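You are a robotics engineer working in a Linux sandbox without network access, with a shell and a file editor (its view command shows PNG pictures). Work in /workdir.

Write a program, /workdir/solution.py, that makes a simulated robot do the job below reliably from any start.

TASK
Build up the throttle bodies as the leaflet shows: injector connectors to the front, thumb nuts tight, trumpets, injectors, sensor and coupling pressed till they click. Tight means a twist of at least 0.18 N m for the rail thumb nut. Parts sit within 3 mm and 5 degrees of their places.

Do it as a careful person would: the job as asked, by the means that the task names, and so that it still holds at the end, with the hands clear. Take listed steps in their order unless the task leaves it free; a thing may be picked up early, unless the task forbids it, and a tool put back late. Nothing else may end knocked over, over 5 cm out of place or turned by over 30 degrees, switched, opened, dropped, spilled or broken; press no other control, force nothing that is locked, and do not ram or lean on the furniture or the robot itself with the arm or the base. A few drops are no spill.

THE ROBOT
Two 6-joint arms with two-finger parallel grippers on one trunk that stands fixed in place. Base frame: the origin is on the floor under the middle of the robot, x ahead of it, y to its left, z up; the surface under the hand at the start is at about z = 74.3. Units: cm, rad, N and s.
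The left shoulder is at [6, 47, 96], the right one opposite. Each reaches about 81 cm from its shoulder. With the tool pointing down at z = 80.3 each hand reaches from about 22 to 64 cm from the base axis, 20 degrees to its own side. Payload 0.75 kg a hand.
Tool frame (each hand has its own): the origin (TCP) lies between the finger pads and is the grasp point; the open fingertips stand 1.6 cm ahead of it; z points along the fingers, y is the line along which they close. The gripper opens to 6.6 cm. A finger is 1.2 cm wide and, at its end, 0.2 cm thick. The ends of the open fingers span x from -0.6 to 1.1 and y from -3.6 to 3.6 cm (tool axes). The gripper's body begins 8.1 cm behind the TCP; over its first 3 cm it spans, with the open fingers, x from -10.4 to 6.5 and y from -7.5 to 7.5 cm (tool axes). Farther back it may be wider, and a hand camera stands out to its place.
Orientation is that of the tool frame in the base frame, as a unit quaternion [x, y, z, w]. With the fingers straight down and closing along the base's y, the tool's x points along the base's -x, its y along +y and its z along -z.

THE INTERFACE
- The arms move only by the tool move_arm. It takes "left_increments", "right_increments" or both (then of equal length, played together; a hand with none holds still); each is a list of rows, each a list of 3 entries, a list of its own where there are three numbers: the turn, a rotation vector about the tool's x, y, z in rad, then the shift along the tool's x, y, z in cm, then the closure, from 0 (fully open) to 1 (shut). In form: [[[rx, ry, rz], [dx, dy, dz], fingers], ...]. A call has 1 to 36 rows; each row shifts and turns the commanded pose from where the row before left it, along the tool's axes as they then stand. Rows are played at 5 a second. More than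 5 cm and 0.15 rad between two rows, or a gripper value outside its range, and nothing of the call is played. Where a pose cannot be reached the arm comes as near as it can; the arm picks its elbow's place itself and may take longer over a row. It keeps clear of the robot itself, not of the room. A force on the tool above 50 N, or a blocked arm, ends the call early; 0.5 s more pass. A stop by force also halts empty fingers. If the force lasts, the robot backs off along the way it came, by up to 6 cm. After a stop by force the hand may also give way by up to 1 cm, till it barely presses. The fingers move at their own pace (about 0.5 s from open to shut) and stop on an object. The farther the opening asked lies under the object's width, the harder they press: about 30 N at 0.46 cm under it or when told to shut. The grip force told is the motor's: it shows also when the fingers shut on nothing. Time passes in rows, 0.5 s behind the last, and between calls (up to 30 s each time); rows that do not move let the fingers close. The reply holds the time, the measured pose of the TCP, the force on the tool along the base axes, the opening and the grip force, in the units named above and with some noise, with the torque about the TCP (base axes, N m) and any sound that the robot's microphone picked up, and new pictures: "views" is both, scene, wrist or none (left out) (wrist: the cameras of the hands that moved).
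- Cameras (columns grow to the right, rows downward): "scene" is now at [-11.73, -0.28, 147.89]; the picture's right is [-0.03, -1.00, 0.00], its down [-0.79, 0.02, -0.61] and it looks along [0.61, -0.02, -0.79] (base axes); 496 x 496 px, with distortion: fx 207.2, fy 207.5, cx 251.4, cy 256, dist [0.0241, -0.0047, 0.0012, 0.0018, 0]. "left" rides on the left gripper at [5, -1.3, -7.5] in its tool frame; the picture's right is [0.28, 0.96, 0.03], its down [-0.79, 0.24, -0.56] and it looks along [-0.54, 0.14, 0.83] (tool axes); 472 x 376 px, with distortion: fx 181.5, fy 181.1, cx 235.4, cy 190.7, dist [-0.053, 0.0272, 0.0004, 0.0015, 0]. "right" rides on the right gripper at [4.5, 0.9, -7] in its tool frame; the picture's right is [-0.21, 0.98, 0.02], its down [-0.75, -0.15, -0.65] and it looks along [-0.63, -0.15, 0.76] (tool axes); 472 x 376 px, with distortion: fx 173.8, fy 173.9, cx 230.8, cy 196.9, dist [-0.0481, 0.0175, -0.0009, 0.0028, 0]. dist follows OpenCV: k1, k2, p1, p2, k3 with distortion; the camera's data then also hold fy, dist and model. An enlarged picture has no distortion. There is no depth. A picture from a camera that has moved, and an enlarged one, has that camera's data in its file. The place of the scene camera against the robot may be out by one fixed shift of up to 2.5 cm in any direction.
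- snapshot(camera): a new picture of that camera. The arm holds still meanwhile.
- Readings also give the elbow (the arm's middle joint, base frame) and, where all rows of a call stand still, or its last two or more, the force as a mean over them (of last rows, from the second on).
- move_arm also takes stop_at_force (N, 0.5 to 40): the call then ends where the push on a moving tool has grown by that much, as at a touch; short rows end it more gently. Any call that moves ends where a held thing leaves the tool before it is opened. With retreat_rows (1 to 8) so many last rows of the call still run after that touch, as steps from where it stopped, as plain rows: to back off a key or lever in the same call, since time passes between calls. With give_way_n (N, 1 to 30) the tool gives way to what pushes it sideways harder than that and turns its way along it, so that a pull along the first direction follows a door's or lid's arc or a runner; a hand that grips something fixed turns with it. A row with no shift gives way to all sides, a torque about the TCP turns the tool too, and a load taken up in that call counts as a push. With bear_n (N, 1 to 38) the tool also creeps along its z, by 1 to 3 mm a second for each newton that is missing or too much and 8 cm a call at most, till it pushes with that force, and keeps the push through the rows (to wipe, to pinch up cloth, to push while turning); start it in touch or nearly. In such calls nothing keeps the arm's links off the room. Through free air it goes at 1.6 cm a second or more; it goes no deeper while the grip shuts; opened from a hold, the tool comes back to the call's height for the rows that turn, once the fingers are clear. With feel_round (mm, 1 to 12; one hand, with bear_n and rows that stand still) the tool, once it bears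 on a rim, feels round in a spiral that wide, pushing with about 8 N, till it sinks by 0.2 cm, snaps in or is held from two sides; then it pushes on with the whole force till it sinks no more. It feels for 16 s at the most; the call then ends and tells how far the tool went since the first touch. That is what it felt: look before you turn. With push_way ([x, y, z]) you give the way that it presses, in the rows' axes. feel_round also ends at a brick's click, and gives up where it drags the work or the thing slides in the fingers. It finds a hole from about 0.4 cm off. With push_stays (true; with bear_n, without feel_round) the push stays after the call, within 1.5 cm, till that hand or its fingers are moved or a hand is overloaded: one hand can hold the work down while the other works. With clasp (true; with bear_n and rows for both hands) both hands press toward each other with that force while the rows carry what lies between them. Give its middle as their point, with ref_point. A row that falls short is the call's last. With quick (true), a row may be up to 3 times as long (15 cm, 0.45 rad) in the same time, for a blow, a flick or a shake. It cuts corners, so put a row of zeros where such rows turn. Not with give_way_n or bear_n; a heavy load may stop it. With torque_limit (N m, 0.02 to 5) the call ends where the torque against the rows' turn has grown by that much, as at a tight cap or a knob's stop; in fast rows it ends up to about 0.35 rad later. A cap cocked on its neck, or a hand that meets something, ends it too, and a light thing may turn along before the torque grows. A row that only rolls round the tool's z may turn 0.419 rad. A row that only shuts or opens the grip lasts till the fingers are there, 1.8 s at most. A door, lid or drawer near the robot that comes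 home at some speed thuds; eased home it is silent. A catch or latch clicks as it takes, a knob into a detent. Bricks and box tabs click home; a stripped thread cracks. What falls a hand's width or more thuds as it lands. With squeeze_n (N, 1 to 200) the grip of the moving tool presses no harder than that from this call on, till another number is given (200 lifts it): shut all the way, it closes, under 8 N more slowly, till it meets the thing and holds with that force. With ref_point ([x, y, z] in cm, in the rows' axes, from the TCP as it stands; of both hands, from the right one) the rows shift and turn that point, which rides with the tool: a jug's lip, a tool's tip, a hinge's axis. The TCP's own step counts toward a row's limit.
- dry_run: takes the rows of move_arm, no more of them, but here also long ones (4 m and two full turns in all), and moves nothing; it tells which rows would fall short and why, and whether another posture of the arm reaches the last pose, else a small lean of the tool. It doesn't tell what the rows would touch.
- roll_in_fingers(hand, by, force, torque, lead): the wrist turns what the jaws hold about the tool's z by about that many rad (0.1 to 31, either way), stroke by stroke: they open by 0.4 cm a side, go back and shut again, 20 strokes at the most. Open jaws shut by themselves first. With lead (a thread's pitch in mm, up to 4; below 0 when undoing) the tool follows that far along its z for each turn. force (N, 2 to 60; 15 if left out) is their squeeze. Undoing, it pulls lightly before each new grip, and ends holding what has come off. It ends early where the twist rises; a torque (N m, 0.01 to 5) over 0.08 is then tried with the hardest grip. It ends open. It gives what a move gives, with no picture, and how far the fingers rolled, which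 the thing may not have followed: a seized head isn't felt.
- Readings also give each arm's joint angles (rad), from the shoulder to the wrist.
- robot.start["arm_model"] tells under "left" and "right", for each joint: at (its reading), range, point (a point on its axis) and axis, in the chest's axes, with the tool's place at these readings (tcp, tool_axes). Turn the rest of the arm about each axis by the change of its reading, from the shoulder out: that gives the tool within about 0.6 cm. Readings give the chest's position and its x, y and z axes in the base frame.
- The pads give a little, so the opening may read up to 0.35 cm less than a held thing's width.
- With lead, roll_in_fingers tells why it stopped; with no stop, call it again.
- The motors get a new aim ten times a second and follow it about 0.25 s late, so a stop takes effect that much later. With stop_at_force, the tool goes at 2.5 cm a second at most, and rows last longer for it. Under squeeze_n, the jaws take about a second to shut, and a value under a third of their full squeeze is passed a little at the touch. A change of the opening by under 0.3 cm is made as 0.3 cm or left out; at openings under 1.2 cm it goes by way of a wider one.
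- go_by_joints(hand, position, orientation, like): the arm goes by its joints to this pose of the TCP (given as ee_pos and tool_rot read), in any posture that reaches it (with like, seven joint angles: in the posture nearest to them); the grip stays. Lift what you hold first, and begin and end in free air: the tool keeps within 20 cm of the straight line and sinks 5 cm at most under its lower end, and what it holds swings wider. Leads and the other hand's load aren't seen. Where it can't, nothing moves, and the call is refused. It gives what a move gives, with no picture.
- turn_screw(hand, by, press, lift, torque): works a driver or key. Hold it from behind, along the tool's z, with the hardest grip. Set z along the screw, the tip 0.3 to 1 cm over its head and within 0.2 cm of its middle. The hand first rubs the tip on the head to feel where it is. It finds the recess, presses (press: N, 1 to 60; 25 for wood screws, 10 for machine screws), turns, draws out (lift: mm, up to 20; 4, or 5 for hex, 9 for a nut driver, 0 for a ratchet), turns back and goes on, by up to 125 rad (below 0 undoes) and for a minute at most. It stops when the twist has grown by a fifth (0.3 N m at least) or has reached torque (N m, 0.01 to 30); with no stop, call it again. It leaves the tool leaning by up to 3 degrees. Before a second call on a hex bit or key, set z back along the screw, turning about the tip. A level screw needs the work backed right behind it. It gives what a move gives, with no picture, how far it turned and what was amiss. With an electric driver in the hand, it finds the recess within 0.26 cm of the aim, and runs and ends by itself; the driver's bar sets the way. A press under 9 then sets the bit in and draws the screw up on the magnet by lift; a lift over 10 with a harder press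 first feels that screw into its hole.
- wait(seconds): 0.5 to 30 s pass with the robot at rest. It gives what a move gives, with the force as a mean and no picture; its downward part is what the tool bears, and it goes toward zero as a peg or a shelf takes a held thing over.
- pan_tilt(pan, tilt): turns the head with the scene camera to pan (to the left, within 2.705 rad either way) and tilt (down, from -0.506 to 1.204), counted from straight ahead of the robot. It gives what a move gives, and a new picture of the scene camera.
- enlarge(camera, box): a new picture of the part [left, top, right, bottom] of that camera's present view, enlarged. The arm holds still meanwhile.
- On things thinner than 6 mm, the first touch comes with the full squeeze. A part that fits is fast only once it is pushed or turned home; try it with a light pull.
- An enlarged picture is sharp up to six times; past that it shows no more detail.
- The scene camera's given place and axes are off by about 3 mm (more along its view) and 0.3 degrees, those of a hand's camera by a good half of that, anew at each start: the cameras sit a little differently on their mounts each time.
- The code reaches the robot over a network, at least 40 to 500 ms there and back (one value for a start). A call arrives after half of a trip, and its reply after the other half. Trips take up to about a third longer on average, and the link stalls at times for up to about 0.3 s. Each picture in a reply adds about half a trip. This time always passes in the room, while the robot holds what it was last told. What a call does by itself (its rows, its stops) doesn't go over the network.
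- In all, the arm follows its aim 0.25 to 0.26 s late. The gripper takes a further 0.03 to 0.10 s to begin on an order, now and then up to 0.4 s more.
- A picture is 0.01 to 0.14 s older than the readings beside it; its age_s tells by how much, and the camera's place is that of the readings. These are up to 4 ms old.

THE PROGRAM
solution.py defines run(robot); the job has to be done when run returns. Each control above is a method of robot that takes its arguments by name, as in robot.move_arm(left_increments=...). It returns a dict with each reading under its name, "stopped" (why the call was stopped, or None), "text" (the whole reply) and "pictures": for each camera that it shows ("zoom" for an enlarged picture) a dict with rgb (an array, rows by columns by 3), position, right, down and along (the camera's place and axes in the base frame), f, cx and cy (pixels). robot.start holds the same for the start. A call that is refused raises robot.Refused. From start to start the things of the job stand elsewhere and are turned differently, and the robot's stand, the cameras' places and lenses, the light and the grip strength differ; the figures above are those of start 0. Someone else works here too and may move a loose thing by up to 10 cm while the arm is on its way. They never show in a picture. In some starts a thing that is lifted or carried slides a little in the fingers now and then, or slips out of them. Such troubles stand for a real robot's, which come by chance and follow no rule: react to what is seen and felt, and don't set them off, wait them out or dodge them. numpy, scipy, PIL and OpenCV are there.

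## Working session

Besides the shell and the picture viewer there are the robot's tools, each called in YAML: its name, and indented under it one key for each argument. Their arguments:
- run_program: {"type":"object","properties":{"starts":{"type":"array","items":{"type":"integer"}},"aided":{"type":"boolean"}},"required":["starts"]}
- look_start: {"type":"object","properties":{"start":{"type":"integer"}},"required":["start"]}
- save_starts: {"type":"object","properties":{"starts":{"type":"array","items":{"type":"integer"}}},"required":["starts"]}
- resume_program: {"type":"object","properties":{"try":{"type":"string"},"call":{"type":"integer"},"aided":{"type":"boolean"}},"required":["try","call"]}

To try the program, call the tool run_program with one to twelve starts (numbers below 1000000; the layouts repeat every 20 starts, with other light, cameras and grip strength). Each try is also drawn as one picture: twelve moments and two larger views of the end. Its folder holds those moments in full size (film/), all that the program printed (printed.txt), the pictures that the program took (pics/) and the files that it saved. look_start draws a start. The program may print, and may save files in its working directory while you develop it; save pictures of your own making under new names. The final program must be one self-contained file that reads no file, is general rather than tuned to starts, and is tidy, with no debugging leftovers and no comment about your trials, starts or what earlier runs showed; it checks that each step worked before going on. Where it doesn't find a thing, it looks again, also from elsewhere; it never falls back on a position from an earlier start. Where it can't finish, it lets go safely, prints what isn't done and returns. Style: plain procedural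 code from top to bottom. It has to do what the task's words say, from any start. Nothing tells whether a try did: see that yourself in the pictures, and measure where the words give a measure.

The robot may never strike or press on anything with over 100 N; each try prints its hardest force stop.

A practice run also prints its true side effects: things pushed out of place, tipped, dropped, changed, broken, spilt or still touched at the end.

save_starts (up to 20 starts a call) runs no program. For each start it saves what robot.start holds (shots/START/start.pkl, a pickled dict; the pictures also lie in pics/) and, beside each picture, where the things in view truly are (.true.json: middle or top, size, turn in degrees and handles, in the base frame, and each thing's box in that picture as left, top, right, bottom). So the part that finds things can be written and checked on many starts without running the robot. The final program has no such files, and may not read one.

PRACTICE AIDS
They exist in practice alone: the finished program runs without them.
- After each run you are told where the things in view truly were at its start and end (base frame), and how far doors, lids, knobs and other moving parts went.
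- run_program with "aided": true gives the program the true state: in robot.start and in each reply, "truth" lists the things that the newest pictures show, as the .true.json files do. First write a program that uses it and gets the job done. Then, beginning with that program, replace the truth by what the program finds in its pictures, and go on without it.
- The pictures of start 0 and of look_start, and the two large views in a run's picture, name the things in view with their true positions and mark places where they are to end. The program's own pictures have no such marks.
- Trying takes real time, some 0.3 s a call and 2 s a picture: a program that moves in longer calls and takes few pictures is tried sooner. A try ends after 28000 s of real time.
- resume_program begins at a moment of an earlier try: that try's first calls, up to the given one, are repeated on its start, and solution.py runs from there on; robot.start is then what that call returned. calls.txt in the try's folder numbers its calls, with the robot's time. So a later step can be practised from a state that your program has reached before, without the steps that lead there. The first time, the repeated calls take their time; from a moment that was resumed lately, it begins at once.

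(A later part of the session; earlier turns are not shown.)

```bash
cd /workdir; cat src/j_run.py; cat tr.sh; grep -n MARK runs/078_start375/trace.txt
```

```text
# ---------------------------------------------------------------- the job

# The leaflet's steps: each part and the place of its foot on the bank.
STEPS = ([('sensor', (-13.08, 3.0, 2.4))] + [('injector', (x, RAIL_Y, 2.4)) for x in BODY_X]
         + [('rail', (0, -3.28, 6.8)), ('nut', (-11.57, -3.34, 8.8)), ('nut', (11.5, -3.32, 8.8))]
         + [('coupling', (0, -3.33, 8.8))] + [('ring', (x, BODY_Y, 6.3)) for x in BODY_X[::-1]]
         + [(size + ' trumpet', (x, BODY_Y, 7.0)) for size, x in zip(('short', 'long', 'short'), BODY_X[::-1])])


def part_on(kind, seat):
    mounted = [part for part in things_of(kind) if part.seat is not None]
    return next((part for part in mounted if norm((part.seat - seat)[:2, 3]) < 3), None)


def set_aside(part, shunned=(), hands=HANDS):
    """Takes a part to a free place; if it is hemmed in, the nearest neighbour that may be in the hand's way instead."""
    if not holder():
        goals, place = free_goals(part, shunned, hands), centre_of(part)[:2]
        best = plan(part, goals)
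        if best.cost == np.inf:
            best = plan(part, tow_goals(part) if part.kind == 'ring' else goals, far=True)
            if best.cost < np.inf and part.kind == 'ring':
                return tow(best)
        lane = place + np.arange(15)[:, None] * unit(shoulder(nearest_hand(place))[:2] - place)
        zone = cKDTree(np.vstack([lane + 6 * way for way in circle(6, 4)]))
        for other in sorted(loose_parts(), key=lambda thing: norm(footprint(thing) - place, axis=1).min()):
            if best.cost == np.inf and other is not part and distance(zone, footprint(other), 4) < 4:
                shunned, hands = [*shunned, zone.data], HANDS
                best = plan(other, free_goals(other, shunned))
        if best.cost == np.inf:
            raise Trouble(f'no hand gets hold of the {part.kind}')
        pick(best)
    put_down(holder(), shunned, hands)


def bring_bank():
    """One round of drawing the bank to where both hands reach all its seats; tells whether it stands there."""
    survey(PARTS)
    if job.middle is None:
        job.middle = np.percentile([centre_of(thing)[1] for thing in job.things], (0, 100)).mean()
    if len(bank_path(0)) < 5:
        return True
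    delay, swept, blockers = slide_plan()
    if blockers or holder():
        set_aside(max(blockers, key=lambda part: shape_of(part.kind).centre[2], default=None), swept)
    else:
        slide_bank(delay)
    return False


def bring_part(parts, seat):
    """Brings the handiest of some parts to a seat; if no grasp serves for that, nearer to a hand that could fit it."""
    part = parts[0]
    if not holder():
        best = min((plan(some, seat_goals(part.kind, seat)) for some in parts), key=lambda option: option.cost)
        if best.cost < np.inf:
            pick(best)
    goals, hand = seat_goals(part.kind, seat), holder()
    goal = best_goal(hand, goals) if hand and job.arms[hand].load.kind == part.kind else None
    if goal is None:
        set_aside(part, hands=fitting_hands(part, goals) or HANDS)
    else:
        insert(hand, inverse(job.bank.pose) @ goal)


def bring_ring(rings, seat):
    """Brings the handiest ring to a neck, or else nearer to a hand that reaches the neck."""
    hands = neck_hands(seat)
    if not holder():
        best = min((plan(ring, [(ring.pose, 0)], hands) for ring in rings), key=lambda option: option.cost)
        if best.cost < np.inf:
            pick(best)
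    if holder() in hands and job.arms[holder()].load.kind == 'ring':
        place_ring(holder(), seat)
    else:
        set_aside(min(rings, key=lambda ring: norm(centre_of(ring) - shoulder(hands[-1]))), hands=hands)


def work_on(kind, seat):
    """One round of work on a seat; tells whether its part is home."""
    part = part_on(kind, seat)
    if part is None or job.shaken:
        survey()
    if len(bank_path(0)) > 12 and loose_parts('rail'):
        bring_bank()
        return False
    if part is None:
        if not loose_parts(kind):
            survey([kind])
        if not loose_parts(kind):
            raise Trouble(f'no {kind} is to be found')
        (bring_ring if kind == 'ring' else bring_part)(loose_parts(kind), seat)
        return False
    if kind == 'ring':
        return check_ring(part, seat)
    if job.fastened and kind != 'injector':
        return True
    felt = (part.seat - seat)[2, 3]
    hand, axes = inspect(part, seat)
    height, tilt = (part.seat - seat)[2, 3], np.arccos(min(part.seat[2, 2], 1))
    spin = abs(bearing(part.seat[:, 0])) if kind == 'injector' else 0
    if kind == 'rail' and job.efforts < 3:
        return max(felt, height) < 0.8 and not job.efforts or ease_rail(part, seat)
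    if job.fastened and spin < 4.5 * DEG:
        return True
    if job.fastened and job.stuck:
        print(f'The {kind} has clicked home {spin / DEG:.0f} degrees askew and cannot be pulled off.')
        return True
    if job.efforts > 9 and height < 0.4 and spin < 4.5 * DEG:
        print(f'No click was heard, but the {kind} is pressed fully down.')
        return True
    if job.fastened or kind == 'rail' or height > PARTS[kind].entered + 0.2 or tilt > 12 * DEG or spin > 25 * DEG:
        bring_part([part], seat)
    elif kind == 'nut':
        return tighten(hand, seat)
    else:
        push_home(hand, axes, part, seat)
    return False


def recover(hand):
    """After a mishap: lets go of whatever is not safely held, and takes the hand up into free air."""
    arm = job.arms[hand]
    if tool_pose(hand)[2, 3] > job.table + 24 and arm.load is None:
        return anchor(hand)
    relax(hand)
    if arm.load and arm.load.seat is None:
        try:
            see_load(hand)
        except Trouble:
            if finger_gap(hand) > 0.5:
                put_down(hand)
            else:
                forget(arm.load)
            arm.load = None
    else:
        arm.load, squeeze = None, finger_gap(hand) - OPEN * (1 - arm.closure)
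        set_fingers(hand, finger_gap(hand) + 1.5 * np.sign(squeeze) * (abs(squeeze) > 0.15))
    glide(hand, raised(hand, tool_pose(hand), np.clip(job.table + 18 - tool_pose(hand)[2, 3], 1, 8)))
    anchor(hand)


def persist(step, *arguments, rounds=18):
    """Repeats a round of work until it is done, recovering from mishaps; tells whether it got done."""
    job.mishaps = 0
    for _ in range(rounds):
        try:
            if step(*arguments):
                return True
        except (Trouble, job.robot.Refused) as trouble:
            print(f'Trying again: {trouble}')
            job.shaken, job.mishaps = True, job.mishaps + 1
            for hand in HANDS:
                try:
                    recover(hand)
                except (Trouble, job.robot.Refused) as trouble:
                    print(f'While recovering: {trouble}')
    return False


def prepare():
    """Finds the bank and calibrates the arms on it."""
    clear_view()
    job.bank = Record(kind='bank', pose=find_bank(table_views()), seat=np.eye(4))
    job.things = [job.bank]
    calibrate()
    return True


def build(kind, place):
    seat, job.fastened, job.stuck = shift(*np.array(place) * job.scale), False, False
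    if not persist(work_on, kind, seat):
        return False
    part_on(kind, seat).seat = seat
    return True


def stand_back():
    """Sets down whatever is still held and takes both hands away."""
    if holder():
        put_down(holder())
    for hand in HANDS:
        park(hand)
    return True


def run(robot):
    set_up(robot)
    undone = list(STEPS)
    if persist(prepare, rounds=3) and persist(bring_bank):
        while undone and build(*undone[0]):
            undone.pop(0)
    if job.things:
        persist(stand_back, rounds=3)
    print('Not mounted: ' + ', '.join(kind for kind, _ in undone) if undone else 'All parts are mounted.')
#!/bin/sh
# tr.sh run from to [grep -v pattern]
awk -v a=$2 -v b=$3 '$1>=a && $1<=b' /workdir/runs/$1/trace.txt | grep -Ev "${4:-XXXX}" | sed -E 's/bring_part>//;s/settle>creep/sc/;s/ t[0-9]+ / /;s/\[ +/[/g;s/ +/ /g;s/ \]/]/g;s/tilt//;s/set_fingers/sf/;s/lower>creep/lo/;s/work_on>//' | cut -c1-140
22:55 MARK -2
134:172 MARK -1
175:207 MARK 0
236:263 MARK 1
298:320 MARK 2
357:378 MARK 3
407:433 MARK 4
629:641 MARK 5
709:724 MARK 6
760:782 MARK 7
802:825 MARK 8
842:864 MARK 9
889:904 MARK 10
931:941 MARK 11
971:976 MARK 12
1013:1018 MARK 13
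```

```bash
cd /workdir; cat src/h_handle.py
```

```text
# ---------------------------------------------------------------- handling

def see_load(hand):
    """Fits the held part afresh, since it may have slid or swung in the fingers. A ring has to show outside both."""
    arm, tool = job.arms[hand], tool_pose(hand)
    part, part.pose = arm.load, held_pose(hand)
    if part.kind == 'ring':
        points = np.vstack([np.zeros((0, 3))] + rubber(close_up(hand, part, 1.5), centre_of(part)))
        ends = apply(tool, [(1, side * (finger_gap(hand) / 2 + 0.5), 1.3) for side in (1, -1)])
        pose, score = part.pose, all(np.sum(norm((points - end)[:, :2], axis=1) < 0.6) > 10 for end in ends)
    else:
        spread = [0.25, 0.1, 0.25, 0.015, 0.1, 0.05]
        pose, score = match(close_up(hand, part), part.kind, [part.pose], 0.7, spread, tool[:3, :3])
        if score < SURE + 0.08:
            swings = [nudge(np.r_[0, 0, 0, angle * DEG * tool[:3, 1]], apply(tool, (0.3, 0, 1))) @ part.pose
                      for angle in sorted(range(-48, 49, 8), key=abs)]
            swung, better = match(close_up(hand, part, 1.5), part.kind, swings, 1.5, spread, tool[:3, :3])
            if better > score + 0.05:
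                pose, score = swung, better
    if score < SURE - 0.07 or finger_gap(hand) < 0.3:
        raise Trouble(f'the {part.kind} is not in the fingers as it should be')
    part.pose, arm.grasp = pose, inverse(pose) @ tool


def slide_rail(picture, pose, least=0.0):
    """The rail's long edges do not tell where it is lengthwise; gives the pose slid to where it covers most red."""
    line = np.array(list(product(np.arange(-25, 25, 0.125), (-0.55, 0.55), [2.1]))) * job.scale
    line = line[in_view(picture, shape_of('rail'), pose, line)]
    red = at_pixels(colour_maps(picture)['r'], project(picture, apply(pose, line))) - 0.3
    gains = {x: red[abs(line[:, 0] - x) < 12.8 * job.scale].sum() - 0.4 * abs(x) for x in np.arange(-12, 12, 0.25)}
    slide = max(gains, key=gains.get)
    return pose @ shift(x=slide * (abs(slide) > least))


def see_rail(hand):
    """The hand's camera looks along the held rail, so the head's tells where it is lengthwise against the bank."""
    arm, tool = job.arms[hand], tool_pose(hand)
    across = close_up('scene', job.bank)
    seen, _ = match(across, 'bank', [level(job.bank.pose)], 1.0, [0.5, 0.5, 0.1, 0.002, 0.002, 0.05])
    across.pose = job.bank.pose @ inverse(seen) @ across.pose
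    pose = slide_rail(screen(across, arm.load), arm.load.pose)
    pose, _, _ = fit([across, close_up(hand, arm.load)], shape_of('rail'), pose, [1, 0.1, 0.2, 0.015, 0.06, 0.03],
                     tool[:3, :3], reaches=(14, 12, 10, 8, 6, 4, 3, 2, 2))
    arm.load.pose, arm.grasp = pose, inverse(pose) @ tool


def see_loose(hand, part):
    """Fits a loose part afresh from close by, and makes sure that it lies where and how it was thought to.

    If it fits poorly, a second look allows for more error in the camera's aim.
    """
    expected, place, best = part.pose, centre_of(part), (part.pose, 0)
    for doubt in (1, 2):
        picture, pose = close_up(hand, part, 1.2 * doubt), expected
        spread = np.array([0.8, 0.8, 0.3, 0.01, 0.01, 0.15]) * doubt ** np.array([1, 1, 1, 2, 2, 0])
        if part.kind == 'rail':
            pose = slide_rail(picture, match(picture, 'rail', [pose], 1.5, spread)[0], 1.5)
        middle = apply(pose, shape_of(part.kind).centre)
        guesses = [shift(z=rise * doubt) @ pose for rise in (0, 0.6, -0.6)]
        guesses += [shift(*middle[:2]) @ turn(z=bearing(pose[:, 0])) @ rest
                    for rest in resting_poses(part.kind, job.table) if abs(rest[2, 2] - expected[2, 2]) > 0.5]
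        pose, score = match(picture, part.kind, guesses, 0.5 + doubt, spread)
        if score > best[1] + 0.05:
            best = pose, score
        if score > SURE + 0.06:
            break
    part.pose, score = best
    if score < SURE:
        forget(part)
    if score < SURE or abs(part.pose[2, 2] - expected[2, 2]) > 0.5 or norm(centre_of(part) - place) > 3:
        raise Trouble(f'the {part.kind} does not lie as it did')


def grip(way):
    """Takes hold of a part in a planned way, after a look at it from above."""
    part, data, hand, grasp, arm = way.part, way.data, way.hand, way.grasp, job.arms[way.hand]
    park(HANDS[hand == 'left'])
    arm.closure = 1 - max(data.opening, 4.5) / OPEN
    back = unit(UP - (part.pose @ grasp)[:3, 2])
    travel(hand, backed_off(hand, part.pose @ grasp, 5 * back))
    if part.seat is None:
        see_loose(hand, part)
    else:
        see_bank(hand)
    arm.closure = 1 - data.opening / OPEN
    settle(hand, shift(*3 * back) @ part.pose @ grasp, within=0.3, slack=0.6)
    settle(hand, shift(*(data.bite + 0.7) * back) @ part.pose @ grasp, within=0.2, slack=0.3)
    if part.kind == 'ring':
        lower(hand, part.pose, grasp, -1.5)
    else:
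        settle(hand, part.pose @ grasp, within=0.15)
    if part.kind == 'ring' or touching(hand):
        relax(hand)
    for squeeze in (4, 20) if data is STEM else [200]:
        set_fingers(hand, data.width * job.scale if part.kind == 'ring' else 0, squeeze)
    if abs(finger_gap(hand) + 0.15 - data.width * job.scale) > 0.55 or finger_gap(hand) < 0.3:
        if part.seat is None:
            forget(part)
        raise Trouble(f'the fingers missed the {part.kind}')
    arm.load, part.seat = part, None
    arm.grasp = grasp if part.kind == 'ring' else inverse(part.pose) @ tool_pose(hand)


def strain(hand, depth, most=37):
    """Pushes straight down, harder and harder, until something clicks or the hand has sunk by the depth; then eases.

    With a depth below zero it pulls up until something pops off.
    """
    rest, start = job.arms[hand].aim, tool_pose(hand)[2, 3]
    give = np.sign(depth) * jacobian(hand, read_joints(hand), FINGERTIP)[2] / 100 / STIFFNESS
    for force in range(3, 60, 3):
        gone = (start - tool_pose(hand)[2, 3]) / depth
        if job.fastened == (depth > 0) or norm(job.reply[hand + '_contact_force']) > most or gone > 1:
            break
        command(hand, [rest - force * give] * 3)
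    relax(hand)


def pick(way):
    """Grips a part, lifts it and checks that it came along. One that stays fast in its seat is let go again."""
    hand, part, seat = way.hand, way.part, way.part.seat
    grip(way)
    lifted = shift(z=4 if part.kind == 'ring' else max(2.5, way.data.entry + 1)) @ tool_pose(hand)
    if seat is not None and job.fastened:
        part.seat, job.stuck = seat, True
        strain(hand, -1.5)
        if job.fastened:
            creep(hand, part.pose @ job.arms[hand].grasp)
            draw_off(hand, way.data.opening)
            raise Trouble(f'the {part.kind} does not come off its seat')
        part.seat, job.stuck = None, False
    creep(hand, lifted)
    see_load(hand)


def lower(hand, goal, grasp, least=-0.6):
    """Lowers a frame that rides with the tool toward a pose until it bears on something; gives its height there.

    After the first stretch it is no longer steered, but left to what guides it.
    """
    heights = [np.inf, np.inf]
    while True:
        heights.append((tool_pose(hand) @ inverse(grasp) - goal)[2, 3])
        if heights[-3] - heights[-1] < 0.12 or heights[-1] < least or touching(hand):
            return heights[-1]
        pose = tool_pose(hand) if heights[2] - heights[-1] > 1.5 else shift(z=heights[-1]) @ goal @ grasp
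        creep(hand, shift(z=-0.35) @ pose, inverse(grasp)[:3, 3])


def line_up(hand, seat, planned):
    """Holds the load over its seat, allowing for how it is seen to have left the planned grasp."""
    arm, part = job.arms[hand], job.arms[hand].load
    rise = (PARTS[part.kind].entry * job.scale + 2) * UP
    for look in range(4):
        swung = norm(step_of(inverse(planned) @ arm.grasp)[3:])
        if swung > 8 * DEG and best_goal(hand, [(job.bank.pose @ seat, 0)]) is None:
            raise Trouble(f'the {part.kind} has swung in the fingers')
        above = backed_off(hand, job.bank.pose @ seat @ arm.grasp, rise)
        (glide if norm((above - tool_pose(hand))[:2, 3]) < 4 else travel)(hand, above)
        part.pose = held_pose(hand)
        see_bank(hand)
        see_load(hand)
        if part.kind == 'rail':
            see_rail(hand)
        change = step_of(backed_off(hand, job.bank.pose @ seat @ arm.grasp, rise) @ inverse(above), above[:3, 3])
        if norm(change[3:5]) + (part.kind == 'rail') * norm(change[:2]) / HAND_LENGTH < (1.5 + look / 2) * DEG:
            break


def dab(hand, goal, number):
    """Sets the load down on its goal, or with each number farther beside it; tells whether it has entered.

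    An injector stops short of home, as it cannot be turned any more once it has clicked. The rail has entered as soon
    as one end has, since it would jam on that stud if it were drawn back.
    """
    arm, part = job.arms[hand], job.arms[hand].load
    data, stride = PARTS[part.kind], 0.1 if part.kind == 'rail' else 0.06
    spot = shift(*stride * np.sqrt(number) * turn(z=2.4 * number)[:2, 0]) @ goal
    settle(hand, shift(z=data.entry * job.scale + 0.6) @ spot @ arm.grasp, inverse(arm.grasp)[:3, 3], 0.1, 0.2)
    height = lower(hand, spot, arm.grasp, 0.6 if part.kind == 'injector' else -0.6)
    relax(hand)
    if job.fastened:
        return True
    see_load(hand)
    if part.kind != 'rail':
        return height < data.entered * job.scale and norm((part.pose - goal)[:2, 3]) < 0.65
    see_rail(hand)
    offset = inverse(goal) @ part.pose
    return min(height, offset[2, 3] - abs(offset[2, 0]) * STUD_X[0] + 0.2) < data.entered * job.scale


def draw_off(hand, gap):
    """Takes the strain off the arm, opens the fingers and draws them away."""
    relax(hand)
    job.arms[hand].load = None
    set_fingers(hand, gap)
    creep(hand, shift(*3.5 * unit(UP - tool_pose(hand)[:3, 2])) @ tool_pose(hand))


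def shed_rail(hand, rail):
    """Looks whether the rail that was just let go clings to a finger, and if so levers it off against the table."""
    tool, picture = tool_pose(hand), close_up(hand, rail)
    lying, clinging = (match(picture, 'rail', [pose], 1.2, [0.4, 0.4, 0.3, 0.05, 0.05, 0.05])[1]
                       for pose in (rail.pose, held_pose(hand)))
    if clinging > max(lying, SURE - 0.1):
        for pitch in (0.3, -0.3):
            glide(hand, shift(z=-2) @ tool @ turn(y=pitch))
        glide(hand, tool)


def put_down(hand, shunned=(), hands=HANDS):
    """Sets the load down on the table; as it hangs in the fingers, if the arm cannot bring it into any goal's pose."""
    part, grasp = job.arms[hand].load, job.arms[hand].grasp
    goals = free_goals(part, shunned, hands)
    as_held = shift(z=job.table - apply(part.pose, shape_of(part.kind).cloud)[:, 2].min()) @ part.pose
    goal = best_goal(hand, goals + [(shift(*(pose - as_held)[:2, 3]) @ as_held, cost + 50) for pose, cost in goals])
    if goal is None:
        raise Trouble(f'there is no free place for the {part.kind}')
    travel(hand, backed_off(hand, goal @ grasp, 2.5 * UP))
    settle(hand, shift(z=0.9) @ goal @ grasp, within=0.3, slack=0.3)
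    if part.kind != 'ring':
        lower(hand, goal, grasp)
    part.pose = goal
    draw_off(hand, PARTS[part.kind].opening)
    if part.kind == 'rail':
        shed_rail(hand, part)


def tow(way):
    """Drags a far ring nearer over the table, since leaning fingers keep no safe hold of it."""
    step = (way.goal - way.part.pose)[:3, 3]
    grip(way)
    start = tool_pose(way.hand)
    follow(way.hand, [joints_for(way.hand, shift(*k / 8 * step) @ start) for k in range(1, 9)])
    way.part.pose = way.goal
    draw_off(way.hand, way.data.opening)


def insert(hand, seat):
    """Sets the load into or onto a seat on the bank and lets go; a round push fit is pressed home at once."""
    part, planned = job.arms[hand].load, job.arms[hand].grasp
    for number in range(12):
        line_up(hand, seat, planned)
        goal, job.efforts = job.bank.pose @ seat, 0
        entered = dab(hand, goal, number)
        if entered and not job.fastened and part.kind not in ('injector', 'rail', 'nut'):
            strain(hand, max((held_pose(hand) - goal)[2, 3], 0) + 0.6)
            entered = job.fastened or (held_pose(hand) - goal)[2, 3] < 0.7
        if entered:
            part.pose = held_pose(hand)
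            part.seat = seat if job.fastened else inverse(job.bank.pose) @ part.pose
            return draw_off(hand, PARTS[part.kind].opening)
    raise Trouble(f'the {part.kind} does not go onto its seat')
```

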